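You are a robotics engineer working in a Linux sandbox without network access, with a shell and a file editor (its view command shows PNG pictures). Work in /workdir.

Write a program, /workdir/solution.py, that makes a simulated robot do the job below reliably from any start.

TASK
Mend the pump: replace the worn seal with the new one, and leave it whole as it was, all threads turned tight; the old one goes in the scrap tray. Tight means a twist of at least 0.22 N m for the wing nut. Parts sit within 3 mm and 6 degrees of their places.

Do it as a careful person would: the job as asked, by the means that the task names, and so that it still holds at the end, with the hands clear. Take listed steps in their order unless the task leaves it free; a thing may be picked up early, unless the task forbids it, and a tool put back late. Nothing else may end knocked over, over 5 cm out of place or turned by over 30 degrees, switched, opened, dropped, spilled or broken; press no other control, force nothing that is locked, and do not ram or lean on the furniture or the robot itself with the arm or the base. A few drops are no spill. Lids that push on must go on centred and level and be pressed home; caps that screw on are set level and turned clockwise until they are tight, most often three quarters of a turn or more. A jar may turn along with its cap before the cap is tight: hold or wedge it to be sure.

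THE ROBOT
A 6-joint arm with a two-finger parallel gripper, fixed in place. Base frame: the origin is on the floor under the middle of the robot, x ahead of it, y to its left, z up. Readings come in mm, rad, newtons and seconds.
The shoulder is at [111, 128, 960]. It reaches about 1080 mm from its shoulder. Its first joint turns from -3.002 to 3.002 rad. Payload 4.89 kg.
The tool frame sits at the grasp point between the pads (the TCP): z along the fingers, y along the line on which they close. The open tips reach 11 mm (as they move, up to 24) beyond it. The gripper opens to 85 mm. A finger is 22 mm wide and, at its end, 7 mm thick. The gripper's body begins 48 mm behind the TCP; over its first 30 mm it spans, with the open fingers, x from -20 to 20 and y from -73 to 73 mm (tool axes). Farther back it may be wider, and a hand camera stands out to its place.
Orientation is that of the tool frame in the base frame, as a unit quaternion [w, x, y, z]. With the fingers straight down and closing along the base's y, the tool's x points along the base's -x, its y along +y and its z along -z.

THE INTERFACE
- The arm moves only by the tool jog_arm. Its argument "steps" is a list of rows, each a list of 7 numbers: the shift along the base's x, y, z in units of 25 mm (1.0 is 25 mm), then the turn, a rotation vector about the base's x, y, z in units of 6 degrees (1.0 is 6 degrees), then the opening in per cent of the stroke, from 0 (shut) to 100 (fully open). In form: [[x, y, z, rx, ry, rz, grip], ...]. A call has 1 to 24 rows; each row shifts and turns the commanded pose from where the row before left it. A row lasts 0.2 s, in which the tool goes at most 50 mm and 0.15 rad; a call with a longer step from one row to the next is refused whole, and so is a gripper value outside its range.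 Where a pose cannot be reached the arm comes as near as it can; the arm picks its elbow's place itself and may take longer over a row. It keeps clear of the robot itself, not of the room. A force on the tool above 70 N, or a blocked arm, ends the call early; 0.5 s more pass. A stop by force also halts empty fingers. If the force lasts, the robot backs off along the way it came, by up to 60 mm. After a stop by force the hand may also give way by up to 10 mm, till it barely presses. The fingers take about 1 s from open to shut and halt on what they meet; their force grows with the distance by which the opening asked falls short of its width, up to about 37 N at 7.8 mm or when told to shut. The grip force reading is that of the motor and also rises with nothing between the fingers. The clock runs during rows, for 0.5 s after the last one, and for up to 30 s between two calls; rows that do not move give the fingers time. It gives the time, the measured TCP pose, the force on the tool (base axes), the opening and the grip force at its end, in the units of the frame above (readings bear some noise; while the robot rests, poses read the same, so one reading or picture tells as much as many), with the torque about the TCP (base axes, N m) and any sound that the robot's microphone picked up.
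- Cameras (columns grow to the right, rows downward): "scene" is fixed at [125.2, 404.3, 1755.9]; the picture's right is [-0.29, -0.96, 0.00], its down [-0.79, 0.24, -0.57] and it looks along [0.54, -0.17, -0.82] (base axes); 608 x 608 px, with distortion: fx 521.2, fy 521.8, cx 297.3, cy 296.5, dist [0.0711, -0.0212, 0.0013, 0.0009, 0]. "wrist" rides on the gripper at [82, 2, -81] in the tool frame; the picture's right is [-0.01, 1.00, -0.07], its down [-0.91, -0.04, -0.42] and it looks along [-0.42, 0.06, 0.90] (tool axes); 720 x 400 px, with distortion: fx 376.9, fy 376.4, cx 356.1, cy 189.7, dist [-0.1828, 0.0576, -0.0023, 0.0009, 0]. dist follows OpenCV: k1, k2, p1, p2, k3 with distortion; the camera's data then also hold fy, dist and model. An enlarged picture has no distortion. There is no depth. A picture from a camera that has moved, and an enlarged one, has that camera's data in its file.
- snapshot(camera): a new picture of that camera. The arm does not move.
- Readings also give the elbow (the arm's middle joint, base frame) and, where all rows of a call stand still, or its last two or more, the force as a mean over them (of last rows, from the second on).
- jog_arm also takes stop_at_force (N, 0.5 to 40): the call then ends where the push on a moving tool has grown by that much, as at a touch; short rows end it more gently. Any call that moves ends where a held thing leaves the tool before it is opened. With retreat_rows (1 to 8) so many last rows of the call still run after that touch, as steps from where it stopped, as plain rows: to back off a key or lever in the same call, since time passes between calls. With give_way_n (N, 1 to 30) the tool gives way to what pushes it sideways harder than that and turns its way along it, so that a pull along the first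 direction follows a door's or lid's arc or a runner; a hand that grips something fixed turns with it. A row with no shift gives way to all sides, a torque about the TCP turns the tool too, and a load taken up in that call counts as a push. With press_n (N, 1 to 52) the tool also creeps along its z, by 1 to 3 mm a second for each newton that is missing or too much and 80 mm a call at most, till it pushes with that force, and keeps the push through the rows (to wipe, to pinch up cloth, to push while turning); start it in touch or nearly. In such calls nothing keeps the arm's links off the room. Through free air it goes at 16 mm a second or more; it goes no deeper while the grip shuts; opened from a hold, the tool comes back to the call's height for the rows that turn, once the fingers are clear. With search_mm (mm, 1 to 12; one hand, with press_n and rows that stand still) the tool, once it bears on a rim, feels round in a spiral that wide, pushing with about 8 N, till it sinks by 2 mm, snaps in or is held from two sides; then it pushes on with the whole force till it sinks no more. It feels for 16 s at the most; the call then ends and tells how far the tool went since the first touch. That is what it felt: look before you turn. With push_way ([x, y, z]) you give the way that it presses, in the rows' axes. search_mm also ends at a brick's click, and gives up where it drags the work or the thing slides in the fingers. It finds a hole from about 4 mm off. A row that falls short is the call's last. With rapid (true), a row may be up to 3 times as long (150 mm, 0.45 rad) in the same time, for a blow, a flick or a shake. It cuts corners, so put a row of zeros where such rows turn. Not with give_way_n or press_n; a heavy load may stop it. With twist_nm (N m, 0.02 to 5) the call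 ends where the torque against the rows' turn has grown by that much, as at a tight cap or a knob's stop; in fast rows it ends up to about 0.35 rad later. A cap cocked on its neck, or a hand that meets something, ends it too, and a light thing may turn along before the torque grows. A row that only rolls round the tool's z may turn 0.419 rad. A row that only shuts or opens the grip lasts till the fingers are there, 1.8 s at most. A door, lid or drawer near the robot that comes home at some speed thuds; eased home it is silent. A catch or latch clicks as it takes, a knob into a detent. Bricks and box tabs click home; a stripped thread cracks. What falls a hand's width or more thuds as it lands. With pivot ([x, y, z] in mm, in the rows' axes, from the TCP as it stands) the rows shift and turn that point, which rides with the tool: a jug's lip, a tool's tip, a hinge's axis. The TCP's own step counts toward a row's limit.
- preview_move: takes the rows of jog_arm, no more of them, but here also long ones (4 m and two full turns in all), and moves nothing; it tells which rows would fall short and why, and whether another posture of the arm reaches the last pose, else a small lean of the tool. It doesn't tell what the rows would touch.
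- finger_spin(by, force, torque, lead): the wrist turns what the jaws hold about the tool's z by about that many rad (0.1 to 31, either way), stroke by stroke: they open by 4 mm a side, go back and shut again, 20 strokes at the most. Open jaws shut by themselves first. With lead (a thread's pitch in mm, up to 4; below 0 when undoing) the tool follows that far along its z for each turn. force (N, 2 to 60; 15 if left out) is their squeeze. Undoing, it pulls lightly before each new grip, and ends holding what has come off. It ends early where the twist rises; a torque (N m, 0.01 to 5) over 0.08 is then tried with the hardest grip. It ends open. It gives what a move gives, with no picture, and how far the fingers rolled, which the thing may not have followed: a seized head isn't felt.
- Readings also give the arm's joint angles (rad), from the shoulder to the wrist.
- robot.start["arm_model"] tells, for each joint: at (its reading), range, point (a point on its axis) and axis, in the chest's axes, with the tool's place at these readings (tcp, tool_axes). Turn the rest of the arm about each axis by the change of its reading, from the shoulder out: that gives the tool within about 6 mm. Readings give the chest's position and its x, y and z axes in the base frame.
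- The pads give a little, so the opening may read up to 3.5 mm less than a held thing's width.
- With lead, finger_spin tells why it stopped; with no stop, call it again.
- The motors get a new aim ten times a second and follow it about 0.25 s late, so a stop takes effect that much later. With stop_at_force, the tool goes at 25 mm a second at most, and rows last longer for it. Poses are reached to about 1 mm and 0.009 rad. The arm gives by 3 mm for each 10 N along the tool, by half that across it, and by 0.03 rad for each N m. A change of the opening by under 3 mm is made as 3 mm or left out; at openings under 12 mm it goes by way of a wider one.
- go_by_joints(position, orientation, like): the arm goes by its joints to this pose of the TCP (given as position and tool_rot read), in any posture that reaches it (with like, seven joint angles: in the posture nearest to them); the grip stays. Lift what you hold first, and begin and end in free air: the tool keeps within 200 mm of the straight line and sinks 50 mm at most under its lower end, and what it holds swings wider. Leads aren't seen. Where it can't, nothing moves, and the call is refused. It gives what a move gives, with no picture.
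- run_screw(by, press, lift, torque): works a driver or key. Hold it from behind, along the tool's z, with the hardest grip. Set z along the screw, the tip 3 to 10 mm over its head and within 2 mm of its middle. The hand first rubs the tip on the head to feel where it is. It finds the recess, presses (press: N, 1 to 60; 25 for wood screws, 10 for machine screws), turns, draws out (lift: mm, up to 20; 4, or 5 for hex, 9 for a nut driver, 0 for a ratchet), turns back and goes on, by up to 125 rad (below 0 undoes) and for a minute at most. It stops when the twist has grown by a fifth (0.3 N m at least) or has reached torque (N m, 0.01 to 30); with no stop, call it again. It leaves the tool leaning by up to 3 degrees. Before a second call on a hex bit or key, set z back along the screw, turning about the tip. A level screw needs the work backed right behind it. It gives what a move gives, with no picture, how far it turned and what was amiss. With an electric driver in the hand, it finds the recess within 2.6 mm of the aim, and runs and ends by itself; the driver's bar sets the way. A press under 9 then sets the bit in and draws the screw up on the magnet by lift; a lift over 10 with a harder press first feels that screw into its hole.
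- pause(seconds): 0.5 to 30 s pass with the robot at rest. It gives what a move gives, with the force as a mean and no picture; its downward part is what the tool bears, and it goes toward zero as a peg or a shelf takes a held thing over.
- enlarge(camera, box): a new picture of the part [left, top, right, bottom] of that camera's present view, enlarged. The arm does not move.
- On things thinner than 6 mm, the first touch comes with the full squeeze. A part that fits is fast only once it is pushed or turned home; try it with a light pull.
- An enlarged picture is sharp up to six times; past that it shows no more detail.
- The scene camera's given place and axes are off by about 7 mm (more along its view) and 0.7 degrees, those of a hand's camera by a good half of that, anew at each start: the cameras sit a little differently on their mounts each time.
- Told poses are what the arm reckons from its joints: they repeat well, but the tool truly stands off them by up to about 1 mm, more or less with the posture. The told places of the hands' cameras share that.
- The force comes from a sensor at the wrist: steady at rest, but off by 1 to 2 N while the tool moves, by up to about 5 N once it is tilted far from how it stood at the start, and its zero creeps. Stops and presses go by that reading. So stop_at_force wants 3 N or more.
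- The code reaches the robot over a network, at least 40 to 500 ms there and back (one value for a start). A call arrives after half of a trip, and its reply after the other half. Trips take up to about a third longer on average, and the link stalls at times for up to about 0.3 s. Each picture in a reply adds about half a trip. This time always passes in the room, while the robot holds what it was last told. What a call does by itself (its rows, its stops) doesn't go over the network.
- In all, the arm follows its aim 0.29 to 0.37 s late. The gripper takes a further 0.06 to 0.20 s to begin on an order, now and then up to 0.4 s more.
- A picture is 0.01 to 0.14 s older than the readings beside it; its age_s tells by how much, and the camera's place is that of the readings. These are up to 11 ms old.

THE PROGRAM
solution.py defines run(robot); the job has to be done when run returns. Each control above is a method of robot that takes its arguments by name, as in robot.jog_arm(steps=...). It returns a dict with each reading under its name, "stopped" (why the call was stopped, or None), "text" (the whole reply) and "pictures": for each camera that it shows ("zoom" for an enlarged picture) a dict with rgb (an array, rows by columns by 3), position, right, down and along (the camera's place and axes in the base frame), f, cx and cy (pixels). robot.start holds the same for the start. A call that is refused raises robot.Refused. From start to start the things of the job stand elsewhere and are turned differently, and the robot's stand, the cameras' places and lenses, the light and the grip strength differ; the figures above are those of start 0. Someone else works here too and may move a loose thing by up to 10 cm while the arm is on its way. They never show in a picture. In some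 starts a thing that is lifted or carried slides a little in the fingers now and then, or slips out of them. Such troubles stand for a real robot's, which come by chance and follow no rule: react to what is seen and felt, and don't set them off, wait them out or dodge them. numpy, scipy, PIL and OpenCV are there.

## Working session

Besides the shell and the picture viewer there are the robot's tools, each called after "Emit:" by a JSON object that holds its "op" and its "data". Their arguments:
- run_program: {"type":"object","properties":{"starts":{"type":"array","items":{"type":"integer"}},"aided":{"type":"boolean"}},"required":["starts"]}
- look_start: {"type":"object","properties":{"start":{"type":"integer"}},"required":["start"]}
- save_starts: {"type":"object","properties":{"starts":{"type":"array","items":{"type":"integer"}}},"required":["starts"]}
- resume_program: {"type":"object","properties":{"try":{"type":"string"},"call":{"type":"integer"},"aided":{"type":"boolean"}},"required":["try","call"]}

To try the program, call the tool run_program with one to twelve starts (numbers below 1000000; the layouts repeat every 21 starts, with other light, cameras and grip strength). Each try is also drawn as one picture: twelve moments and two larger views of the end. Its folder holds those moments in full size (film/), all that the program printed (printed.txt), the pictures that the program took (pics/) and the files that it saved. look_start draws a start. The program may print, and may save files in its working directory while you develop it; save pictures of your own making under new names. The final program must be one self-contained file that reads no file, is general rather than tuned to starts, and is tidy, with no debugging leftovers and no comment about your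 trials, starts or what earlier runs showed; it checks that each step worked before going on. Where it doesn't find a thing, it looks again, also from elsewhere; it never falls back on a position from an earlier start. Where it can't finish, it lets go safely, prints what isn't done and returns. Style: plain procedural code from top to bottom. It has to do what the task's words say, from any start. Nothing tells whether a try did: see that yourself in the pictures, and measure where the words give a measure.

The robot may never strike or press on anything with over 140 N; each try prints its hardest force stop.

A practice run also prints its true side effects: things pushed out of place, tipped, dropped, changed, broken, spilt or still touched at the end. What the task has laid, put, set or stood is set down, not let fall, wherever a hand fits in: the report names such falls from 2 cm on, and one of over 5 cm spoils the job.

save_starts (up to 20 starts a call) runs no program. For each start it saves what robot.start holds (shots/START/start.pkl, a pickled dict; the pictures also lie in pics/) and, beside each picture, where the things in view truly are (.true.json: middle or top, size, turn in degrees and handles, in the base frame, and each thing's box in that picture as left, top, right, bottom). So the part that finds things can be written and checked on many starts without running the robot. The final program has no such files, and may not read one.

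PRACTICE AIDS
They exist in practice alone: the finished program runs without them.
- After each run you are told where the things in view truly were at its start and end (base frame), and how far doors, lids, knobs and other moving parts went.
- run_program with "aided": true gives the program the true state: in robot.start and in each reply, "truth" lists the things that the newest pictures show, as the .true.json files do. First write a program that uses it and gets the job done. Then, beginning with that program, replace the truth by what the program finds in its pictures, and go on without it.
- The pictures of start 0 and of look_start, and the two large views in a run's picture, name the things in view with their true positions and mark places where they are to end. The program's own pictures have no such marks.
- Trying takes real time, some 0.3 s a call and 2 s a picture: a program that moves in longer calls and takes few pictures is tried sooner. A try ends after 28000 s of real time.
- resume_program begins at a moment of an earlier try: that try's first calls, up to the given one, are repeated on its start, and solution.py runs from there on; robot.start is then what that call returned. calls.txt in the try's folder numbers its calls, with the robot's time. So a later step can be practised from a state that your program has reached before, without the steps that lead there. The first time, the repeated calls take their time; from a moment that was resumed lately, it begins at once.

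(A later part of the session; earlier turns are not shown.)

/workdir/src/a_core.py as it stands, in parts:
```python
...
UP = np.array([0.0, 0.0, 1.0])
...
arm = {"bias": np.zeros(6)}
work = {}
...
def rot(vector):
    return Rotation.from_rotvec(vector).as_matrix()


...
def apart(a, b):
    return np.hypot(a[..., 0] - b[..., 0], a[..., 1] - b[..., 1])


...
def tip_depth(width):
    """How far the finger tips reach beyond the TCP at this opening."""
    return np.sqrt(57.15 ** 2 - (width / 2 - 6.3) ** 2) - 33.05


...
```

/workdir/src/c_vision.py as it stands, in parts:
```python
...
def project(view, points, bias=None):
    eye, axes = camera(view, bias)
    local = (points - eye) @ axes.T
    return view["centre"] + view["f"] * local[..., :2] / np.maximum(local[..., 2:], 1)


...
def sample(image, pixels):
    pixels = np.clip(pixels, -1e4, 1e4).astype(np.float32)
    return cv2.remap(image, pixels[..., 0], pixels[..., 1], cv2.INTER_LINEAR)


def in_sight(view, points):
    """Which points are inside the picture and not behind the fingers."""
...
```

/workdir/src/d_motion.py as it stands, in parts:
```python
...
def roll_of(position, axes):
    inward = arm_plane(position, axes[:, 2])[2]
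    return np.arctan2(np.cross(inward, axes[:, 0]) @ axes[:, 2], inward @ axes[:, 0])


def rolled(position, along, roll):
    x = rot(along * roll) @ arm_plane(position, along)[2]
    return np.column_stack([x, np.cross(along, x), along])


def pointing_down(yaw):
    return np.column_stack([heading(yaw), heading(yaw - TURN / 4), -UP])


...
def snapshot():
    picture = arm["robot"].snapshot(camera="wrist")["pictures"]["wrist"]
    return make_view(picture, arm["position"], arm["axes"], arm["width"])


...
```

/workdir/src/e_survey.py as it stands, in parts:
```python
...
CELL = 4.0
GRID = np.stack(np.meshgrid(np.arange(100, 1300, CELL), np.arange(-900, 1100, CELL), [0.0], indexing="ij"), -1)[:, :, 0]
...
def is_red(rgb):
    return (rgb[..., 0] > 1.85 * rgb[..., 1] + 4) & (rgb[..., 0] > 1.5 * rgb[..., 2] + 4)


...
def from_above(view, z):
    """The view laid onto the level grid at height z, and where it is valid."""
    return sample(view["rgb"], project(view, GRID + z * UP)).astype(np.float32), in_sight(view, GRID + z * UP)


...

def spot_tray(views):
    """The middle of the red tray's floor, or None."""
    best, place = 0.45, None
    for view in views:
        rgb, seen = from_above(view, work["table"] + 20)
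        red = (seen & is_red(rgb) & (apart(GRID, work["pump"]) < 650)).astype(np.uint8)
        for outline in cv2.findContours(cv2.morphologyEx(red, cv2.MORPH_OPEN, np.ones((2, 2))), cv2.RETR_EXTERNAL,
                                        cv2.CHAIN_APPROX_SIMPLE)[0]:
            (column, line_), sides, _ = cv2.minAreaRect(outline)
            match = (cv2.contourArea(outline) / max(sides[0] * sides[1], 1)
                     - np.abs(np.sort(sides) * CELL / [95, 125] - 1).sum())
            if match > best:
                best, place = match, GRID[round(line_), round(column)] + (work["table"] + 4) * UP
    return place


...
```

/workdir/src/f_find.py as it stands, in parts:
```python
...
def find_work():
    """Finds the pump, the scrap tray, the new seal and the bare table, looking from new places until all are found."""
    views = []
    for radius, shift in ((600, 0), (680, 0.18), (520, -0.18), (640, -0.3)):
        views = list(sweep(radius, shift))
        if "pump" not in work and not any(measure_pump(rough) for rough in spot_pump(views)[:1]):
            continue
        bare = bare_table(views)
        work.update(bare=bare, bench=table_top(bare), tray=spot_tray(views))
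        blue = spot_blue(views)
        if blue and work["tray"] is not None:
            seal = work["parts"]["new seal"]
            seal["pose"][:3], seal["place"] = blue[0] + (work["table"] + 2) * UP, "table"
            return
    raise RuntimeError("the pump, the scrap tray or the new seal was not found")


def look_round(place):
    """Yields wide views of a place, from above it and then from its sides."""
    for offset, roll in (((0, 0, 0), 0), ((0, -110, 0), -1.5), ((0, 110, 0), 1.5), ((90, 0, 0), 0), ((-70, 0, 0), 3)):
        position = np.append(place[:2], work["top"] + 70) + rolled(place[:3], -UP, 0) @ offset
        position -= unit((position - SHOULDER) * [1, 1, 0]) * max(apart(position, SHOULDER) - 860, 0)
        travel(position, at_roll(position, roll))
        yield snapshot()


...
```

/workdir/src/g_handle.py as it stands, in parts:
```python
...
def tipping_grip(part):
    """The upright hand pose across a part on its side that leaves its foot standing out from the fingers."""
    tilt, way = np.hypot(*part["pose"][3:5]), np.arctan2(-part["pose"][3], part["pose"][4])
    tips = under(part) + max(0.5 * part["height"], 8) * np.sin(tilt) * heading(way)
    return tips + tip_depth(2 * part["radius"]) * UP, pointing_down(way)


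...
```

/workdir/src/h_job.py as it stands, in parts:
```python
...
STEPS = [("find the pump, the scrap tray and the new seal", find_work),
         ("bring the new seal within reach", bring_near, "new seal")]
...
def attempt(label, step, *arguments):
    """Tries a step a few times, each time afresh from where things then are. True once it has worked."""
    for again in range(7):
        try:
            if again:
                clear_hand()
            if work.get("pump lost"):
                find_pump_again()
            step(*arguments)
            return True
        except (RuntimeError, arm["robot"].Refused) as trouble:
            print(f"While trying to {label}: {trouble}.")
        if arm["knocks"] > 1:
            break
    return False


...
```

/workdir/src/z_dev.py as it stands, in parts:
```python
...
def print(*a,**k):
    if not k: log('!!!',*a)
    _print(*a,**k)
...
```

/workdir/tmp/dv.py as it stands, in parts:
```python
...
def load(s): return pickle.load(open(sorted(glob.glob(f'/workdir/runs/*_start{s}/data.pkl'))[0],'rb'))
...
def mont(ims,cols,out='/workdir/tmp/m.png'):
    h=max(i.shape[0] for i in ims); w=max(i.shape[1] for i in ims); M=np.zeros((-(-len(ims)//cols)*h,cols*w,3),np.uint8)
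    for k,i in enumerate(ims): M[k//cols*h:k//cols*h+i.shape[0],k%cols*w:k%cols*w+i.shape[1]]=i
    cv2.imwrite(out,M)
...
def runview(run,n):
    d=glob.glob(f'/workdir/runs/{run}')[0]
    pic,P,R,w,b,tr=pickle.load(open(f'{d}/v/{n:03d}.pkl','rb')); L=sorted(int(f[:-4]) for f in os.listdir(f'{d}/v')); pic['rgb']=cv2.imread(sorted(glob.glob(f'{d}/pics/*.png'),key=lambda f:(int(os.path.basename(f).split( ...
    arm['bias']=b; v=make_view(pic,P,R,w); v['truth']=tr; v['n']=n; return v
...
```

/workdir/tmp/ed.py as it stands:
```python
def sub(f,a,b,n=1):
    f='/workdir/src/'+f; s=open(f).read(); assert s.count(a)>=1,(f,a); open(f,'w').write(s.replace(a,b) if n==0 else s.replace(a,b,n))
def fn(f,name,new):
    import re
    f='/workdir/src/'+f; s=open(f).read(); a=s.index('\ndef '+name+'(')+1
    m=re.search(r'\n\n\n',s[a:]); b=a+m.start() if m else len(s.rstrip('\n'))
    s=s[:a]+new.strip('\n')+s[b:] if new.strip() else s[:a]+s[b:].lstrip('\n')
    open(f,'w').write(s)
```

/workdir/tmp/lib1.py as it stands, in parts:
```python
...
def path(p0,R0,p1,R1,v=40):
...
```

Emit:
{"op": "run_program", "data": {"starts": [21,22,23,25,26,27,28,29,30,31,32,40], "aided": true}}

```text
start 21: the program ran to its end; ended at 1001 s after 584 calls; force stops 0; side effects: none; picture: runs/026_start21/film.png
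truly, at the start (base frame, mm): pool pump motor middle [609.0, 415.0, 838.0], turned -69.0 degrees; new seal middle [873.0, 371.0, 752.0], turned 120.0 degrees; pump casing middle [600.0, 412.0, 910.0], turned -69.0 degrees; wing nut middle [664.0, 436.0, 935.0], turned -69.0 degrees; wing nut middle [557.0, 454.0, 936.0], turned 61.0 degrees; wing nut middle [595.0, 352.0, 935.0], turned -69.0 degrees; tray top [722.0, 578.0, 746.0], turned -50.0 degrees
truly, at the end (base frame, mm): pool pump motor middle [609.0, 415.0, 838.0], turned -69.0 degrees; pump casing middle [600.0, 412.0, 910.0], turned -69.0 degrees; wing nut middle [664.0, 436.0, 935.0], turned 43.0 degrees; wing nut middle [557.0, 454.0, 935.0], turned -122.0 degrees; worn seal middle [724.0, 580.0, 753.0], turned -60.0 degrees; tray top [722.0, 579.0, 746.0], turned -50.0 degrees; scrap tray middle [722.0, 579.0, 754.0], turned -50.0 degrees; pump leaflet middle [968.0, 676.0, 875.0], turned -29.0 degrees; seal card middle [863.0, 353.0, 743.0], turned -5.0 degrees
truly, parts that move: white mailer right inner wall turns from 90 (shut) to 0 (open) degrees: 0 at the start, 0 to 0 on the way, 0 at the end; white mailer right wall top turns from 90 (shut) to 0 (open) degrees: 0 at the start, 0 to 0 on the way, 0 at the end; white mailer right back ear turns from 90 (shut) to 0 (open) degrees: 0 at the start, 0 to 0 on the way, 0 at the end; white mailer right lid wing turns from 90 (shut) to 0 (open) degrees: 0 at the start, 0 to 0 on the way, 0 at the end; white mailer right outer wall turns from 90 (shut) to 0 (open) degrees: 0 at the start, 0 to 0 on the way, 0 at the end
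The pump is mended.

start 22: the program ran to its end; ended at 1198 s after 625 calls; force stops 0; side effects: none; picture: runs/026_start22/film.png
truly, at the start (base frame, mm): pool pump motor middle [805.0, 371.0, 835.0], turned -69.0 degrees; new seal middle [889.0, 147.0, 755.0], turned -42.0 degrees; pump casing middle [796.0, 368.0, 903.0], turned -69.0 degrees; wing nut middle [856.0, 391.0, 928.0], turned 122.0 degrees; wing nut middle [756.0, 407.0, 926.0], turned -69.0 degrees; wing nut middle [792.0, 312.0, 928.0], turned 73.0 degrees; tray top [621.0, 509.0, 749.0], turned -52.0 degrees
truly, at the end (base frame, mm): pool pump motor middle [805.0, 371.0, 835.0], turned -69.0 degrees; pump casing middle [797.0, 368.0, 903.0], turned -69.0 degrees; worn seal middle [625.0, 512.0, 756.0], turned -60.0 degrees; tray top [621.0, 509.0, 749.0], turned -52.0 degrees; scrap tray middle [621.0, 509.0, 757.0], turned -52.0 degrees
truly, parts that move: white mailer right inner wall turns from 90 (shut) to 0 (open) degrees: 0 at the start, 0 to 0 on the way, 0 at the end; white mailer right lid wing turns from 90 (shut) to 0 (open) degrees: 0 at the start, 0 to 0 on the way, 0 at the end; white mailer right back ear turns from 90 (shut) to 0 (open) degrees: 0 at the start, 0 to 0 on the way, 0 at the end; white mailer right wall top turns from 90 (shut) to 0 (open) degrees: 0 at the start, 0 to 0 on the way, 0 at the end; white mailer right outer wall turns from 90 (shut) to 0 (open) degrees: 0 at the start, 0 to 0 on the way, 0 at the end
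The pump is mended.

start 23: the program ran to its end; ended at 1315 s after 637 calls; force stops 0; side effects: none; picture: runs/026_start23/film.png
truly, at the start (base frame, mm): pool pump motor middle [865.0, 303.0, 830.0], turned -34.0 degrees; new seal middle [888.0, 85.0, 752.0], turned 147.0 degrees; pump casing middle [860.0, 296.0, 895.0], turned -34.0 degrees; wing nut middle [894.0, 347.0, 917.0], turned 120.0 degrees; wing nut middle [807.0, 304.0, 918.0], turned -131.0 degrees; wing nut middle [888.0, 250.0, 918.0], turned -58.0 degrees; tray top [652.0, 215.0, 747.0], turned -155.0 degrees
truly, at the end (base frame, mm): pool pump motor middle [865.0, 303.0, 830.0], turned -34.0 degrees; pump casing middle [861.0, 297.0, 895.0], turned -34.0 degrees; wing nut middle [895.0, 347.0, 917.0], turned -96.0 degrees; wing nut middle [807.0, 305.0, 917.0], turned 76.0 degrees; wing nut middle [888.0, 250.0, 917.0], turned 45.0 degrees; worn seal middle [657.0, 220.0, 754.0], turned -75.0 degrees; tray top [652.0, 215.0, 747.0], turned -155.0 degrees; scrap tray middle [652.0, 215.0, 755.0], turned -155.0 degrees; seal card middle [899.0, 101.0, 744.0], turned -58.0 degrees
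The pump is mended.

start 25: the program ran to its end; ended at 1072 s after 695 calls; force stops 0; side effects: none; picture: runs/026_start25/film.png
truly, at the start (base frame, mm): pool pump motor middle [805.0, 427.0, 824.0], turned -72.0 degrees; new seal middle [1007.0, 195.0, 750.0], turned -42.0 degrees; pump casing middle [797.0, 424.0, 886.0], turned -72.0 degrees; wing nut middle [852.0, 442.0, 907.0], turned -72.0 degrees; wing nut middle [762.0, 462.0, 908.0], turned -35.0 degrees; wing nut middle [790.0, 373.0, 908.0], turned -41.0 degrees; tray top [658.0, 577.0, 746.0], turned -44.0 degrees
truly, at the end (base frame, mm): pool pump motor middle [805.0, 426.0, 824.0], turned -74.0 degrees; pump casing middle [797.0, 423.0, 886.0], turned -75.0 degrees; wing nut middle [763.0, 462.0, 907.0], turned 124.0 degrees; wing nut middle [789.0, 373.0, 907.0], turned 81.0 degrees; worn seal middle [660.0, 580.0, 752.0], turned -60.0 degrees; tray top [658.0, 577.0, 746.0], turned -44.0 degrees; scrap tray middle [658.0, 577.0, 754.0], turned -44.0 degrees; carbon brush box middle [376.0, 834.0, 760.0], turned -36.0 degrees
While trying to fit the spring: the spring is not where it was.
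The pump is mended.

start 26: the program ran to its end; ended at 1160 s after 623 calls; force stops 0; side effects: none; picture: runs/026_start26/film.png
truly, at the start (base frame, mm): pool pump motor middle [880.0, 236.0, 834.0], turned -68.0 degrees; new seal middle [935.0, 88.0, 750.0], turned 178.0 degrees; brass impeller middle [876.0, 235.0, 905.0], turned -68.0 degrees; pump casing middle [871.0, 233.0, 904.0], turned -68.0 degrees; wing nut middle [932.0, 258.0, 929.0], turned 68.0 degrees; wing nut middle [829.0, 272.0, 927.0], turned -68.0 degrees; wing nut middle [868.0, 175.0, 928.0], turned -164.0 degrees; tray top [714.0, 510.0, 745.0], turned -62.0 degrees
truly, at the end (base frame, mm): pool pump motor middle [880.0, 236.0, 834.0], turned -68.0 degrees; new seal middle [935.0, 88.0, 750.0], turned 178.0 degrees; seal spring middle [844.0, 68.0, 748.0], turned -148.0 degrees; brass impeller middle [728.0, 176.0, 751.0], turned -90.0 degrees; pump casing middle [631.0, 338.0, 783.0], turned -75.0 degrees; wing nut middle [741.0, 268.0, 751.0], turned 179.0 degrees; wing nut middle [813.0, 359.0, 751.0], turned -61.0 degrees; wing nut middle [799.0, 115.0, 751.0], turned 15.0 degrees; worn seal middle [813.0, 423.0, 748.0], turned -75.0 degrees; tray top [714.0, 510.0, 745.0], turned -62.0 degrees; scrap tray middle [714.0, 510.0, 753.0], turned -62.0 degrees; pump leaflet middle [1173.0, 342.0, 879.0], turned -52.0 degrees; seal card middle [937.0, 75.0, 742.0], turned -49.0 degrees
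truly, parts that move: white mailer right inner wall turns from 90 (shut) to 0 (open) degrees: 0 at the start, 0 to 0 on the way, 0 at the end
While trying to take off the first wing nut: the first wing nut slipped out of the fingers.
While trying to take off the first wing nut: the first wing nut slipped out of the fingers.
While trying to take off the first wing nut: the first wing nut slipped out of the fingers.
While trying to put the worn seal in the scrap tray: the worn seal slipped out of the fingers.
While trying to put the worn seal in the scrap tray: the scrap tray was not found.
While trying to put the worn seal in the scrap tray: the scrap tray was not found.
While trying to put the worn seal in the scrap tray: the worn seal is not where it was.
While trying to put the worn seal in the scrap tray: the scrap tray was not found.
While trying to put the worn seal in the scrap tray: the scrap tray was not found.
While trying to put the worn seal in the scrap tray: the scrap tray was not found.
Not done: put the worn seal in the scrap tray; fit the new seal; fit the spring; fit the impeller; fit the casing; fit and tighten the third wing nut; fit and tighten the second wing nut; fit and tighten the first wing nut; make sure that the worn seal is still in the scrap tray.

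start 27: the program ran to its end; ended at 1148 s after 641 calls; force stops 0; side effects: none; picture: runs/026_start27/film.png
truly, at the start (base frame, mm): pool pump motor middle [797.0, 199.0, 825.0], turned -69.0 degrees; new seal middle [968.0, -122.0, 750.0], turned 101.0 degrees; pump casing middle [790.0, 196.0, 889.0], turned -69.0 degrees; wing nut middle [846.0, 217.0, 912.0], turned 145.0 degrees; wing nut middle [752.0, 233.0, 911.0], turned -69.0 degrees; wing nut middle [785.0, 144.0, 911.0], turned -69.0 degrees; tray top [709.0, 418.0, 745.0], turned -67.0 degrees
truly, at the end (base frame, mm): 
The pump is mended.

start 28: the program ran to its end; ended at 1218 s after 624 calls; force stops 0; side effects: none; picture: runs/026_start28/film.png
truly, at the start (base frame, mm): pool pump motor middle [805.0, 197.0, 833.0], turned 3.0 degrees; new seal middle [963.0, 15.0, 754.0], turned -72.0 degrees; pump casing middle [805.0, 188.0, 899.0], turned 3.0 degrees; wing nut middle [802.0, 251.0, 922.0], turned 167.0 degrees; wing nut middle [756.0, 162.0, 923.0], turned 59.0 degrees; wing nut middle [856.0, 167.0, 923.0], turned 18.0 degrees; tray top [676.0, 460.0, 749.0], turned -63.0 degrees
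truly, at the end (base frame, mm): pool pump motor middle [805.0, 197.0, 833.0], turned 2.0 degrees; pump casing middle [805.0, 189.0, 899.0], turned 2.0 degrees; wing nut middle [802.0, 251.0, 922.0], turned -117.0 degrees; wing nut middle [756.0, 163.0, 922.0], turned -114.0 degrees; wing nut middle [856.0, 167.0, 922.0], turned 34.0 degrees; worn seal middle [680.0, 464.0, 756.0], turned -60.0 degrees; tray top [676.0, 460.0, 749.0], turned -63.0 degrees; scrap tray middle [676.0, 460.0, 757.0], turned -63.0 degrees; bearing box middle [386.0, 613.0, 753.0], turned -93.0 degrees
truly, parts that move: white mailer right inner wall turns from 90 (shut) to 0 (open) degrees: 0 at the start, 0 to 0 on the way, 0 at the end; white mailer right front ear turns from 90 (shut) to 0 (open) degrees: -0 at the start, -0 to -0 on the way, -0 at the end; white mailer right wall top turns from 90 (shut) to 0 (open) degrees: 0 at the start, 0 to 0 on the way, 0 at the end; white mailer right back ear turns from 90 (shut) to 0 (open) degrees: 0 at the start, 0 to 0 on the way, 0 at the end; white mailer right lid wing turns from 90 (shut) to 0 (open) degrees: 0 at the start, 0 to 0 on the way, 0 at the end; white mailer right outer wall turns from 90 (shut) to 0 (open) degrees: 0 at the start, 0 to 0 on the way, 0 at the end
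The pump is mended.

start 29: the program ran to its end; ended at 1164 s after 711 calls; force stops 0; side effects: none; picture: runs/026_start29/film.png
truly, at the start (base frame, mm): pool pump motor middle [794.0, -43.0, 839.0], turned -64.0 degrees; new seal middle [991.0, -116.0, 757.0], turned -22.0 degrees; brass impeller middle [791.0, -45.0, 908.0], turned -64.0 degrees; pump casing middle [786.0, -47.0, 907.0], turned -64.0 degrees; wing nut middle [844.0, -19.0, 931.0], turned 56.0 degrees; wing nut middle [742.0, -12.0, 932.0], turned -49.0 degrees; wing nut middle [787.0, -104.0, 930.0], turned -64.0 degrees; tray top [738.0, 337.0, 752.0], turned -61.0 degrees
truly, at the end (base frame, mm): pool pump motor middle [794.0, -44.0, 839.0], turned -64.0 degrees; brass impeller middle [791.0, -45.0, 908.0], turned -64.0 degrees; pump casing middle [787.0, -48.0, 907.0], turned -64.0 degrees; wing nut middle [844.0, -19.0, 930.0], turned -77.0 degrees; wing nut middle [742.0, -12.0, 930.0], turned 111.0 degrees; wing nut middle [787.0, -104.0, 930.0], turned 68.0 degrees; worn seal middle [741.0, 341.0, 759.0], turned -75.0 degrees; tray top [738.0, 337.0, 752.0], turned -61.0 degrees; scrap tray middle [738.0, 337.0, 761.0], turned -61.0 degrees
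truly, parts that move: white mailer right inner wall turns from 90 (shut) to 0 (open) degrees: 0 at the start, 0 to 0 on the way, 0 at the end; white mailer right wall top turns from 90 (shut) to 0 (open) degrees: 0 at the start, 0 to 0 on the way, 0 at the end; white mailer right back ear turns from 90 (shut) to 0 (open) degrees: 0 at the start, 0 to 0 on the way, 0 at the end; white mailer right outer wall turns from 90 (shut) to 0 (open) degrees: 0 at the start, 0 to 0 on the way, 0 at the end; white mailer right lid wing turns from 90 (shut) to 0 (open) degrees: 0 at the start, 0 to 0 on the way, 0 at the end
While trying to fit the spring: the spring is not where it was.
While trying to fit the spring: the spring sits askew in the fingers.
The pump is mended.

start 30: the program ran to its end; ended at 1002 s after 625 calls; force stops 0; side effects: none; picture: runs/026_start30/film.png
truly, at the start (base frame, mm): pool pump motor middle [714.0, 405.0, 836.0], turned -89.0 degrees; new seal middle [1000.0, 265.0, 758.0], turned -49.0 degrees; pump casing middle [706.0, 404.0, 901.0], turned -89.0 degrees; wing nut middle [767.0, 406.0, 925.0], turned 84.0 degrees; wing nut middle [682.0, 453.0, 924.0], turned -14.0 degrees; wing nut middle [684.0, 355.0, 925.0], turned 130.0 degrees; tray top [587.0, 604.0, 753.0], turned -30.0 degrees
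truly, at the end (base frame, mm): pool pump motor middle [715.0, 405.0, 836.0], turned -89.0 degrees; pump casing middle [706.0, 404.0, 901.0], turned -89.0 degrees; wing nut middle [768.0, 406.0, 923.0], turned -155.0 degrees; wing nut middle [682.0, 453.0, 923.0], turned -149.0 degrees; wing nut middle [684.0, 355.0, 923.0], turned -180.0 degrees; worn seal middle [591.0, 608.0, 760.0], turned -45.0 degrees; tray top [587.0, 604.0, 753.0], turned -30.0 degrees; scrap tray middle [587.0, 604.0, 761.0], turned -30.0 degrees; carbon brush box middle [336.0, 794.0, 758.0], turned -77.0 degrees; bearing box middle [276.0, 677.0, 757.0], turned -50.0 degrees
The pump is mended.

start 31: the program ran to its end; ended at 1175 s after 698 calls; force stops 0; side effects: none; picture: runs/026_start31/film.png
truly, at the start (base frame, mm): pool pump motor middle [667.0, 576.0, 832.0], turned -23.0 degrees; new seal middle [761.0, 489.0, 755.0], turned -151.0 degrees; pump casing middle [664.0, 568.0, 897.0], turned -23.0 degrees; wing nut middle [687.0, 624.0, 920.0], turned -130.0 degrees; wing nut middle [610.0, 566.0, 919.0], turned -23.0 degrees; wing nut middle [699.0, 529.0, 919.0], turned -152.0 degrees; tray top [428.0, 731.0, 750.0], turned -48.0 degrees
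truly, at the end (base frame, mm): pool pump motor middle [668.0, 576.0, 832.0], turned -22.0 degrees; pump casing middle [665.0, 569.0, 897.0], turned -22.0 degrees; wing nut middle [688.0, 625.0, 919.0], turned -57.0 degrees; wing nut middle [612.0, 565.0, 919.0], turned -11.0 degrees; wing nut middle [701.0, 529.0, 919.0], turned 25.0 degrees; worn seal middle [432.0, 736.0, 757.0], turned -30.0 degrees; tray top [428.0, 731.0, 750.0], turned -48.0 degrees; scrap tray middle [428.0, 731.0, 759.0], turned -48.0 degrees; carbon brush box middle [192.0, 937.0, 756.0], turned -33.0 degrees; bearing box middle [80.0, 749.0, 755.0], turned -58.0 degrees
While trying to fit and tighten the second wing nut: the second wing nut is not where it was.
The pump is mended.

start 32: the program ran to its end; ended at 1080 s after 650 calls; force stops 0; side effects: none; picture: runs/026_start32/film.png
truly, at the start (base frame, mm): pool pump motor middle [797.0, 347.0, 831.0], turned -75.0 degrees; new seal middle [855.0, 116.0, 751.0], turned 103.0 degrees; pump casing middle [788.0, 344.0, 898.0], turned -75.0 degrees; wing nut middle [849.0, 361.0, 921.0], turned -75.0 degrees; wing nut middle [753.0, 387.0, 921.0], turned -123.0 degrees; wing nut middle [778.0, 290.0, 921.0], turned -75.0 degrees; tray top [578.0, 557.0, 745.0], turned -38.0 degrees
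truly, at the end (base frame, mm): pool pump motor middle [797.0, 347.0, 831.0], turned -75.0 degrees; pump casing middle [789.0, 345.0, 898.0], turned -75.0 degrees; wing nut middle [850.0, 360.0, 921.0], turned 15.0 degrees; wing nut middle [753.0, 387.0, 921.0], turned 46.0 degrees; wing nut middle [778.0, 290.0, 921.0], turned -9.0 degrees; worn seal middle [584.0, 560.0, 752.0], turned -60.0 degrees; tray top [578.0, 557.0, 745.0], turned -38.0 degrees; scrap tray middle [578.0, 557.0, 753.0], turned -38.0 degrees; carbon brush box middle [391.0, 774.0, 750.0], turned -45.0 degrees; bearing box middle [325.0, 747.0, 764.0], turned -45.0 degrees
truly, parts that move: white mailer right inner wall turns from 90 (shut) to 0 (open) degrees: 0 at the start, 0 to 0 on the way, 0 at the end; white mailer right wall top turns from 90 (shut) to 0 (open) degrees: 0 at the start, 0 to 0 on the way, 0 at the end; white mailer right outer wall turns from 90 (shut) to 0 (open) degrees: 0 at the start, 0 to 0 on the way, 0 at the end; white mailer right front ear turns from 90 (shut) to 0 (open) degrees: -0 at the start, -0 to -0 on the way, -0 at the end; white mailer right back ear turns from 90 (shut) to 0 (open) degrees: 0 at the start, 0 to 0 on the way, 0 at the end; white mailer right lid wing turns from 90 (shut) to 0 (open) degrees: 0 at the start, 0 to 0 on the way, 0 at the end
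While trying to fit the impeller: the impeller is not where it was.
The pump is mended.

start 40: the program ran to its end; ended at 1265 s after 688 calls; force stops 0; side effects: none; picture: runs/026_start40/film.png
truly, at the start (base frame, mm): pool pump motor middle [696.0, 403.0, 824.0], turned -11.0 degrees; new seal middle [867.0, 238.0, 748.0], turned -123.0 degrees; pump casing middle [694.0, 395.0, 888.0], turned -11.0 degrees; wing nut middle [705.0, 454.0, 911.0], turned 17.0 degrees; wing nut middle [643.0, 381.0, 911.0], turned -124.0 degrees; wing nut middle [737.0, 364.0, 910.0], turned -11.0 degrees; tray top [504.0, 646.0, 743.0], turned -33.0 degrees
truly, at the end (base frame, mm): pool pump motor middle [696.0, 404.0, 824.0], turned -11.0 degrees; pump casing middle [693.0, 397.0, 888.0], turned -11.0 degrees; wing nut middle [706.0, 455.0, 910.0], turned 107.0 degrees; wing nut middle [643.0, 383.0, 910.0], turned 89.0 degrees; wing nut middle [737.0, 365.0, 910.0], turned 49.0 degrees; worn seal middle [508.0, 651.0, 750.0], turned -45.0 degrees; tray top [504.0, 646.0, 743.0], turned -33.0 degrees; scrap tray middle [504.0, 646.0, 751.0], turned -33.0 degrees; carbon brush box middle [214.0, 765.0, 748.0], turned -31.0 degrees
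The pump is mended.
```

```bash
cd /workdir && tmp/S 026; tmp/D 026_26 0 2000; grep -c 'hardest press' runs/026_*/log.txt | tr '\n' ' ' | sed 's/runs.026_start//g; s/.log.txt//g'; grep -n 'CHECKPOINT 8' runs/026_start26/log.txt
```

```text
21: 0.40/1.1 0.45/1.1 0.51/1.1  tries: new=1 spring=4 impeller=2 casing=1 third=1 second=1 first=1
22: 0.37/-1.2 0.42/-0.7 0.40/-1.1  tries: new=1 spring=1 impeller=1 casing=1 third=1 second=1 first=1
23: 0.44/-1.1 0.38/-0.5 0.45/-1.6  tries: new=1 spring=1 impeller=1 casing=1 third=1 second=2 first=1
25: 0.39/-0.9 0.39/-0.5 0.44/-1.8  tries: new=1 spring=1 impeller=2 casing=1 third=1 second=1 first=1
26:  tries:
27: 0.38/-0.1 0.37/-0.4 0.43/-0.4  tries: new=1 spring=1 impeller=4 casing=1 third=1 second=1 first=1
28: 0.41/-0.1 0.53/-0.2 0.40/-0.6  tries: new=1 spring=1 impeller=1 casing=1 third=1 second=1 first=1
29: 0.39/-0.4 0.44/-0.5 0.39/-0.1  tries: new=1 spring=1 impeller=1 casing=1 third=1 second=1 first=1
30: 0.37/-1.0 0.48/-0.2 0.42/-0.4  tries: new=1 spring=1 impeller=2 casing=1 third=2 second=1 first=1
31: 0.41/-1.1 0.38/-1.1 0.43/-1.3  tries: new=1 impeller=1 casing=1 third=1 second=1 first=1
32: 0.41/-0.2 0.38/0.1 0.44/-0.7  tries: new=1 spring=1 impeller=1 casing=2 third=1 second=1 first=1
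40: 0.43/-0.8 0.38/-0.5 0.42/-1.1  tries: new=1 spring=1 impeller=1 casing=1 third=1 second=1 first=1
73  the first slipped out of the fingers.
79  found first [791.3 378.3 740.9] 92 ([791, 379, 748.0], 67, 90, 736.0)
83  found first [791.3 378.3 740.9] 91 ([791, 379, 748.0], 67, 90, 736.0)
87  GRIP[782. 382.2 764.1] ln 0.3 rl 0.7 w 33.6
89  the first slipped out of the fingers.
95  found first [823.7 399.4 740.9] 92 ([824, 399, 748.0], -142, 90, 736.0)
99  found first [824.1 398.9 740.9] 90 ([824, 399, 748.0], -142, 90, 736.0)
103  GRIP[824.5 398.5 764.9] ln 0.1 rl -0.0 w 20.8
107  the first slipped out of the fingers.
112  found first [746.1 393.6 740.9] 91 ([747, 394, 748.0], 110, 90, 736.0)
116  found first [745.9 393.4 740.9] 90 ([747, 394, 748.0], 110, 90, 736.0)
120  GRIP[746.2 393.3 764.3] ln 0.4 rl 0.0 w 33.6
132  found first [720.8 360.1 740.9] 86 ([721, 360, 748.0], 109, 90, 736.0)
136  found first [720.1 359.7 740.9] 89 ([721, 360, 748.0], 109, 90, 736.0)
140  GRIP[719.5 360. 764.2] ln 0.2 rl -0.0 w 33.6
150  found first [720.1 360.5 740.9] 89 ([721, 360, 748.0], 109, 90, 736.0)
154  found first [719.6 359.7 740.9] 90 ([721, 360, 748.0], 109, 90, 736.0)
158  GRIP[719.5 360.1 764.1] ln 0.1 rl -0.0 w 33.6
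168  found first [702.7 354.2 740.9] 0 ([703, 354, 751.0], -161, 0, 741.0)
358  the worn seal slipped out of the fingers.
401  the scrap tray was not found.
451  the scrap tray was not found.
465  the worn seal is not where it was.
470  found worn seal [860.7 350.6 740.9] 0 ([861, 351, 748.0], -45, 0, 741.0)
511  the scrap tray was not found.
563  the scrap tray was not found.
614  the scrap tray was not found.
623  Not done: put the worn seal in the scrap tray; fit the new seal; fit the spring; fit the impeller; f
21:0 22:0 23:0 25:0 26:0 27:0 28:0 29:0 30:0 31:0 32:0 40:0 409: 345  657 === CHECKPOINT 8 call 345 rt 896 put the worn seal in the scrap tray
```

```bash
cd /workdir && tmp/L 026_26 358 386 110 | grep -v 'SEE\|CERT' | tail -22; ls runs/026_start26/v | sed 's/.pkl//' | awk '$1>370 && $1<402' | tr '\n' ' '
```

```text
 358 673 reaches<rise [876.7 234.9 952.8] ln 0.3 rl -0.27 F [-0.1,-0.3,0.3] T [0.05,-0.05,0.0] w 0.0 stopped i
 358 673 !!! While trying to put the worn seal in the scrap tray: the worn seal slipped out of the fingers.
 359 674 set_opening<clear_hand [876.7 234.8 953. ] ln 0.4 rl -0.27 F [-0.65,-0.54,0.12] T [0.1,-0.11,0.02] w 
 360 675 reaches<rise [877. 234.7 990.2] ln 0.3 rl -0.27 F [0.0,-1.1,0.0] T [0.17,-0.02,0.0] w 16.8 
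 361 677 reaches<travel [876.1 234.9 1029.5] ln 0.3 rl -0.27 F [-0.5,-0.7,0.0] T [0.11,-0.11,-0.01] w 70.4 
 363 677 ONPUMP worn seal True [-0.05 0.11 17.42] ([876.0,235.0,890.0],-68.0,0,883.0)
 364 679 reaches<travel [876.2 234.9 1029.4] ln 0.3 rl -0.27 F [-0.8,-0.6,0.0] T [0.12,-0.15,0.0] w 70.4 
 366 679 ONPUMP worn seal True [-0.05 0.1 17.51] ([876.0,235.0,890.0],-68.0,0,883.0)
 367 681 reaches<grasp [876.9 234.9 927. ] ln 0.3 rl -0.27 F [0.0,-0.8,1.1] T [0.14,0.0,0.01] w 43.2 
 368 683 reaches<touches [876.7 234.8 908.6] ln 0.3 rl -0.27 F [-0.6,-0.4,0.7] T [0.08,-0.11,-0.01] w 43.2 
 370 684 reaches<settle [876.7 234.8 908.8] ln 0.3 rl -0.27 F [-0.7,-0.2,0.9] T [0.04,-0.11,0.0] w 43.2 
 371 685 reaches<settle [875.8 235.1 908.9] ln 0.3 rl -0.27 F [-0.4,-0.8,0.5] T [0.12,-0.08,0.01] w 43.2 
 372 686 set_opening<grasp [875.8 235.1 908.6] ln 0.3 rl -0.27 F [-1.02,-0.77,0.4] T [0.05,-0.07,0.01] w 29.1 
 373 686 HOLD worn seal True [-0.23 0.08 25.72] [-0.28 -0.35] est [875.9 235.14 882.88] true ([876.0,235.0,890
 374 689 reaches<rise [876.5 235.2 951.6] ln 0.4 rl -0.27 F [-0.2,-0.2,0.0] T [0.03,-0.05,0.0] w 29.1 
 375 690 reaches<travel [876.1 235.3 991.8] ln 0.4 rl -0.27 F [0.2,-0.2,-0.1] T [0.05,0.02,-0.02] w 29.1 
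 376 694 reaches<travel [716.1 511.6 1015.4] ln 0.1 rl -0.00 F [0.2,-1.1,0.2] T [0.19,0.04,-0.01] w 29.1 
 378 698 reaches<travel [768.8 417.1 1015.5] ln 0.2 rl -1.50 F [-0.1,-0.4,-0.3] T [0.05,-0.01,0.01] w 29.1 
 380 703 reaches<travel [662.5 608.7 1015.7] ln 0.0 rl 1.50 F [-0.7,-1.1,0.3] T [0.18,-0.11,0.01] w 29.1 
 382 706 reaches<travel [636.8 467.9 1015.2] ln 0.2 rl -0.00 F [0.1,-0.2,0.3] T [0.05,0.0,0.0] w 29.1 
 384 712 reaches<travel [744.5 520.5 1015.4] ln 0.2 rl 3.00 F [-0.2,-1.0,-0.1] T [0.16,-0.04,0.02] w 29.1 
 386 717 reaches<travel [714.7 511.6 1015.3] ln 0.2 rl 0.00 F [0.2,-0.8,-0.1] T [0.13,0.02,0.02] w 29.1 
373 377 379 381 383 385 387 389 391 393 395 397 399 401 
```

```bash
cd /workdir && cat > tmp/t1.py <<'EOF'
exec(open('/workdir/tmp/dv.py').read())
ims=[]
for n in (377,379,381):
    v=runview('026_start26',n); im=v['rgb'][...,::-1].copy(); ims.append(cv2.resize(im,(504,276)))
for n in (377,379,381):
    v=runview('026_start26',n); im=v['rgb'][...,::-1].copy(); im[is_red(v['rgb'].astype(float))]=(0,255,0); ims.append(cv2.resize(im,(504,276)))
    print(sample(v['rgb'],project(v,np.array([[[714,510,745.],[740,400,741],[800,600,741]]]))).tolist())
mont(ims,3)
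EOF
python3 tmp/t1.py
```

```text
[[[153, 82, 70], [119, 109, 76], [145, 134, 93]]]
[[[160, 96, 86], [130, 121, 85], [141, 131, 90]]]
[[[136, 60, 46], [102, 105, 103], [125, 117, 79]]]
```

View /workdir/tmp/m.png

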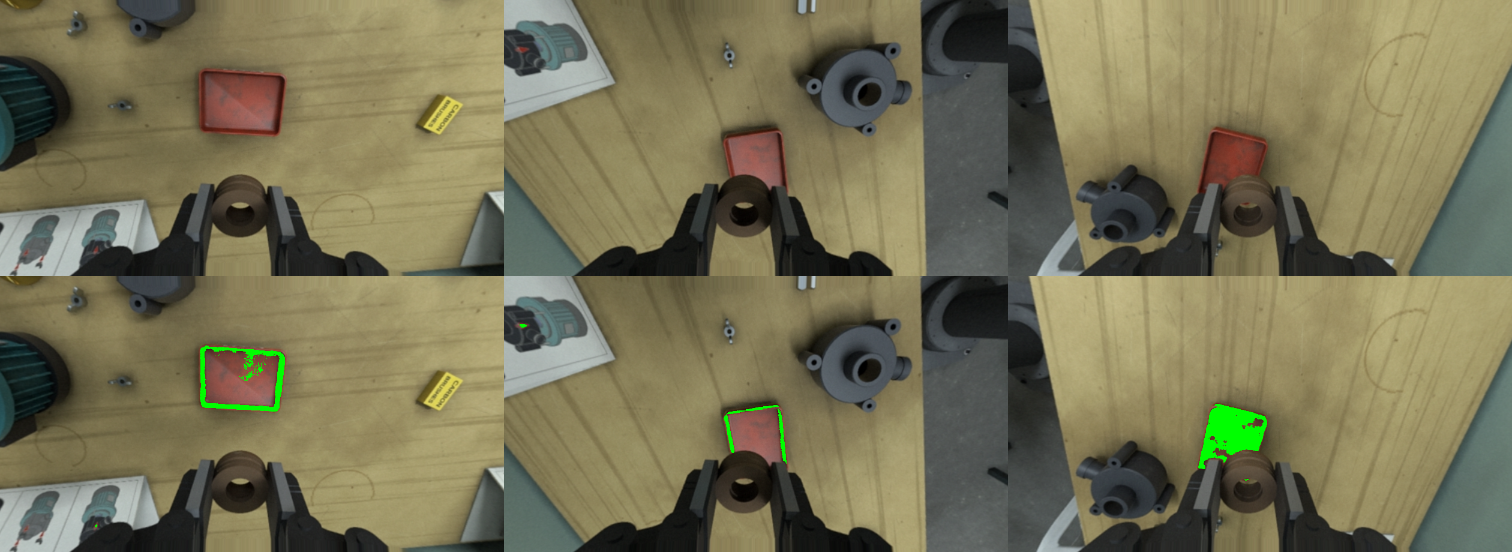

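```bash
cd /workdir && cat > tmp/t2.py <<'EOF'
exec(open('/workdir/tmp/dv.py').read())
from multiprocessing import Pool
def one(d):
    run=os.path.basename(d); out=[]
    ck=pickle.load(open(d+'/ck01.pkl','rb')); W=ck[3]
    for f in sorted(os.listdir(d+'/v')):
        n=int(f[:-4]); rec=pickle.load(open(d+'/v/'+f,'rb'))
        if rec[0].get('dist') is None: continue
        v=runview(run,n); t=[t for t in v['truth'] if t['name']=='scrap tray']
        c=np.array(t[0]['centre']) if t else None; full=False; cols=None
        if t:
            R=rot(UP*np.radians(t[0]['yaw'])); sz=np.array(t[0]['size'])
            g=np.array([[(i,j,0) for i in np.linspace(-1,1,7) for j in np.linspace(-1,1,7)]])
            full=in_sight(v,c+(g*(sz/2+6))@R.T).all()
            cols=sample(v['rgb'],project(v,c-8*UP+(g*(sz/2-15))@R.T))[0]
        for k in('tone','slopes'): v.pop(k)
        out.append((run,n,v,arm['bias'].copy(),c,full,cols,W['pump'],t[0]['size'] if t else None))
        if len(out)>13: break
    return out
R=sum(Pool(8).map(one,sorted(glob.glob('/workdir/runs/02[156]_*'))),[])
pickle.dump(R,open('/workdir/tmp/tray.pkl','wb')); print(len(R),sum(r[5] for r in R))
F=[r for r in R if r[5]]
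m=np.array([np.median(r[6],0) for r in F]); w=np.array([np.median(r[2]['rgb'][100:250,200:640].reshape(-1,3),0) for r in F])
print('tray R/G',np.percentile(m[:,0]/m[:,1],[0,2,10,50]),'hue',np.percentile((m[:,1]-m[:,2])/(m[:,0]-m[:,1]),[0,2,50,98,100]))
print('wood R/G',np.percentile(w[:,0]/w[:,1],[50,90,100]),w[np.argsort(-w[:,0]/w[:,1])[:3]])
print(np.min([r[8] for r in F],0),np.max([r[8] for r in F],0))
EOF
OMP_NUM_THREADS=1 python3 tmp/t2.py
```

```text
310 105
tray R/G [1.59 1.69 1.81 2.14] hue [-0.15 -0.14  0.08  0.24  0.26]
wood R/G [1.26 1.36 1.42] [[136.  96.  77.]
 [140. 100.  76.]
 [134.  96.  77.]]
[120.  92.  23.] [130. 100.  25.]
```

```bash
cd /workdir && cat > tmp/t3.py <<'EOF'
exec(open('/workdir/tmp/dv.py').read())
R=pickle.load(open('/workdir/tmp/tray.pkl','rb')); res=[]
for run,n,v,b,c,full,cols,pump,sz in R:
    arm['bias']=b; work.update(pump=pump,table=pump[2]); p=spot_tray([v])
    res.append((run[:3]+run[9:],n,full,None if p is None else 999 if c is None else round(float(apart(p,c)))))
print('full missed',[r[:2] for r in res if r[2] and r[3] is None])
print('full err',np.percentile([r[3] for r in res if r[2] and r[3] is not None],[50,90,100]))
print('partial',sorted(r[3] for r in res if not r[2] and r[3] is not None))
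EOF
python3 tmp/t3.py; cat > tmp/e1.py <<'EOF'
exec(open('/workdir/tmp/ed.py').read())
fn('e_survey.py','is_red','''def redness(rgb):
    return (rgb[..., 0] - rgb[..., 1] - np.abs(rgb[..., 1] - rgb[..., 2])) / (rgb[..., 0] + 10)
''')
fn('e_survey.py','spot_tray','''def spot_tray(views):
    """The middle of the red tray's floor, or None. Glare may pale it, so several shades are tried."""
    best, place = 0.6, None
    for view, shade in itertools.product(views, (0.12, 0.2, 0.3, 0.4)):
        rgb, seen = from_above(view, work["table"] + 20)
        red = (seen & (redness(rgb) > shade) & (apart(GRID, work["pump"]) < 650)).astype(np.uint8)
        for outline in cv2.findContours(cv2.morphologyEx(red, cv2.MORPH_OPEN, np.ones((3, 3))), cv2.RETR_EXTERNAL,
                                        cv2.CHAIN_APPROX_SIMPLE)[0]:
            middle, sides, _ = cv2.minAreaRect(outline)
            match = (cv2.contourArea(outline) / max(sides[0] * sides[1], 1)
                     - np.abs(np.sort(sides) * CELL / [95, 125] - 1).sum())
            if match > best:
                best, place = match, GRID[0, 0] + [CELL * middle[1], CELL * middle[0], work["table"] + 4]
    return place
''')
sub('f_find.py','(((0, 0, 0), 0), ((0, -110, 0), -1.5), ((0, 110, 0), 1.5), ((90, 0, 0), 0), ((-70, 0, 0), 3))','(((0, 0, 0), 0), ((0, -50, 0), -1.5), ((0, 50, 0), 1.5), ((90, 0, 0), 0), ((-50, 0, 0), 3))')
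EOF
python3 tmp/e1.py; grep -n is_red src/*; python3 tmp/t3.py
```

```text
full missed [('02514', 258), ('02514', 273), ('02514', 275), ('02514', 680), ('02515', 289), ('02622', 233), ('02622', 622), ('02625', 251), ('02625', 266), ('02626', 77), ('02626', 94), ('02626', 111), ('02626', 131), ('02626', 149), ('02626', 167), ('02626', 377), ('02627', 636), ('02627', 638)]
full err [6. 7. 9.]
partial [2, 4, 4, 5, 5, 6, 8, 11, 999, 999, 999, 999, 999, 999, 999, 999, 999, 999, 999, 999, 999, 999, 999, 999, 999, 999, 999, 999, 999, 999, 999, 999, 999, 999, 999, 999, 999, 999, 999, 999, 999, 999, 999, 999, 999, 999, 999, 999, 999, 999, 999, 999, 999, 999, 999, 999, 999, 999, 999, 999, 999, 999, 999, 999, 999, 999, 999, 999, 999, 999, 999, 999, 999, 999, 999, 999, 999, 999, 999, 999, 999, 999, 999, 999, 999, 999, 999, 999, 999, 999, 999, 999, 999, 999, 999, 999, 999, 999, 999, 999, 999, 999, 999, 999, 999, 999, 999, 999, 999, 999, 999, 999, 999, 999, 999, 999]
full missed []
full err [1. 2. 9.]
partial [0, 1, 1, 1, 1, 1, 2, 2, 2, 2, 2, 4, 8, 8, 11, 25, 999, 999, 999, 999, 999, 999, 999, 999, 999, 999, 999, 999, 999, 999, 999, 999, 999, 999, 999, 999, 999, 999, 999, 999, 999, 999, 999, 999, 999, 999, 999, 999, 999, 999, 999, 999, 999, 999, 999, 999, 999, 999, 999, 999, 999, 999, 999, 999, 999, 999, 999, 999, 999, 999, 999, 999, 999, 999, 999, 999, 999, 999, 999, 999, 999, 999, 999, 999, 999, 999, 999, 999, 999, 999, 999, 999, 999, 999, 999, 999, 999, 999, 999, 999, 999, 999, 999, 999, 999, 999, 999, 999, 999, 999, 999, 999, 999, 999, 999, 999, 999]
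```

```bash
cd /workdir && cat >> tmp/t3.py <<'EOF'
T={r[0]:r[4] for r in R if r[4] is not None}; e=[]
for run,n,v,b,c,full,cols,pump,sz in R:
    arm['bias']=b; work.update(pump=pump,table=pump[2]); p=spot_tray([v])
    if c is None and p is not None and run in T: e.append(round(float(apart(p,T[run]))))
print(sorted(e)[::-1][:15])
EOF
python3 tmp/t3.py | tail -1; cat > tmp/e1.py <<'EOF'
exec(open('/workdir/tmp/ed.py').read())
sub('g_handle.py','''    return tips + tip_depth(2 * part["radius"]) * UP, pointing_down(way)''','''    position = tips + tip_depth(2 * part["radius"]) * UP
    return position, rolled(position, -UP, np.clip(roll_of(position, pointing_down(way)), -3, 3))''')
sub('h_job.py','for again in range(7):','for again in range(10):')
EOF
python3 tmp/e1.py; sh build.sh; n=$(grep -m1 'askew' runs/026_start29/log.txt | awk '{print $1}'); tmp/L 026_29 $((n-12)) $n 150 | grep 'HOLD\|SEE\|!!!\|set_open'
```

```text
[24, 22, 17, 16, 14, 13, 13, 11, 11, 11, 10, 10, 9, 9, 9]
 340 579 !!! found spring [766.65 65.12 748.07] 0 ([767.0,65.0,755.0],-104.0,0,748.0)
 343 586 SEE recognise<pick_up SPRING [343] [766.69 65.24 748.07] [0. 0. 165.26] k 0.975 sup 0.93
 346 591 SEE recognise<grasp SPRING [346] [766.76 65.35 748.07] [0. 0. 165.4] k 0.975 sup 0.97
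 348 593 set_opening<grasp [766.2 70.3 775.9] ln 11.3 rl 1.45 F [0.04,-0.93,1.35] T [0.16,0.0,0.0] w 26.0 
 349 593 SEE look_in_hand<look_in_hand SPRING [349] [766.94 65.25 748.05] [0.1 0.06 95.23] k 0.975 sup 0.95
 349 593 HOLD spring True [0.46 0.25 28.31] [-11.32 0.1 ] est [766.94 65.25 748.05] true ([767.0,65.0,755.0],-104.0,0,748.0)
 350 595 !!! While trying to fit the spring: the spring sits askew in the fingers.
```

View /workdir/runs/026_start27/film.png

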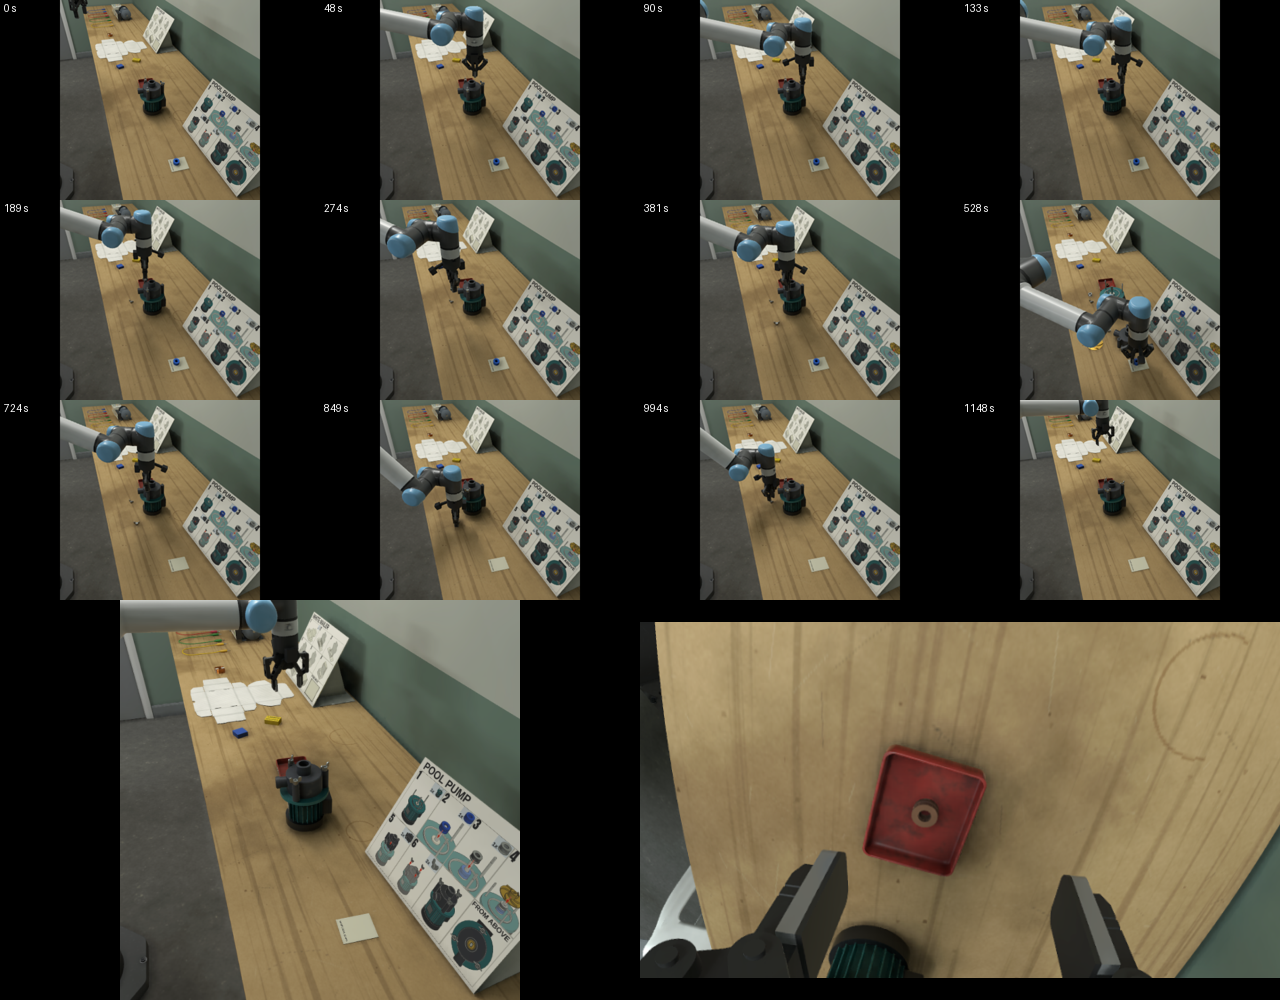

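```bash
cd /workdir && ls runs | head -12 | tr '\n' ' '; ls runs/001_start0/pics | head -20 | tr '\n' ' '; python3 - <<'EOF'
import json,glob
for s in range(0,21):
    for f in glob.glob(f'/workdir/shots/{s}/pics/*scene*.true.json'):
        T=json.load(open(f)); T=T if isinstance(T,list) else T.get('things',T)
        print(s,[ (t.get('box')) for t in T if 'pump leaflet' in t['name']],end='; ')
EOF
```

```text
003_start1 004_start8 005_start8 006_start5 007_start5 008_start5 009_start5 010_start5 011_start0 011_start1 011_start10 011_start11 0 []; 1 []; 2 []; 3 []; 4 []; 5 []; 6 []; 7 []; 8 []; 9 []; 10 []; 11 []; 12 []; 13 []; 14 []; 15 []; 16 []; 17 []; 18 []; 19 []; 20 []; ls: cannot access 'runs/001_start0/pics': No such file or directory
```

```bash
cd /workdir && cat > tmp/x_leaf.py <<'EOF'

def leaf():
    r=arm['robot']; rep=r.snapshot(camera='scene'); p=rep['pictures']['scene']
    t=[t for t in rep['truth'] if 'pump leaflet' in t['name']]
    print([t['name'] for t in rep['truth']][:0], t[:1] and t[0]['centre'])
    r.enlarge(camera='scene',box=[330,200,607,600])
STEPS[:]=[('leaf',leaf)]
EOF
python3 - <<'EOF'
exec(open('/workdir/tmp/dv.py').read())
mont([cv2.resize(cv2.imread(sorted(glob.glob(f'/workdir/shots/{s}/pics/*scene*.png'))[0]),(300,300)) for s in (0,3,6,8,15)],5)
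EOF
```

```text
(no output)
```

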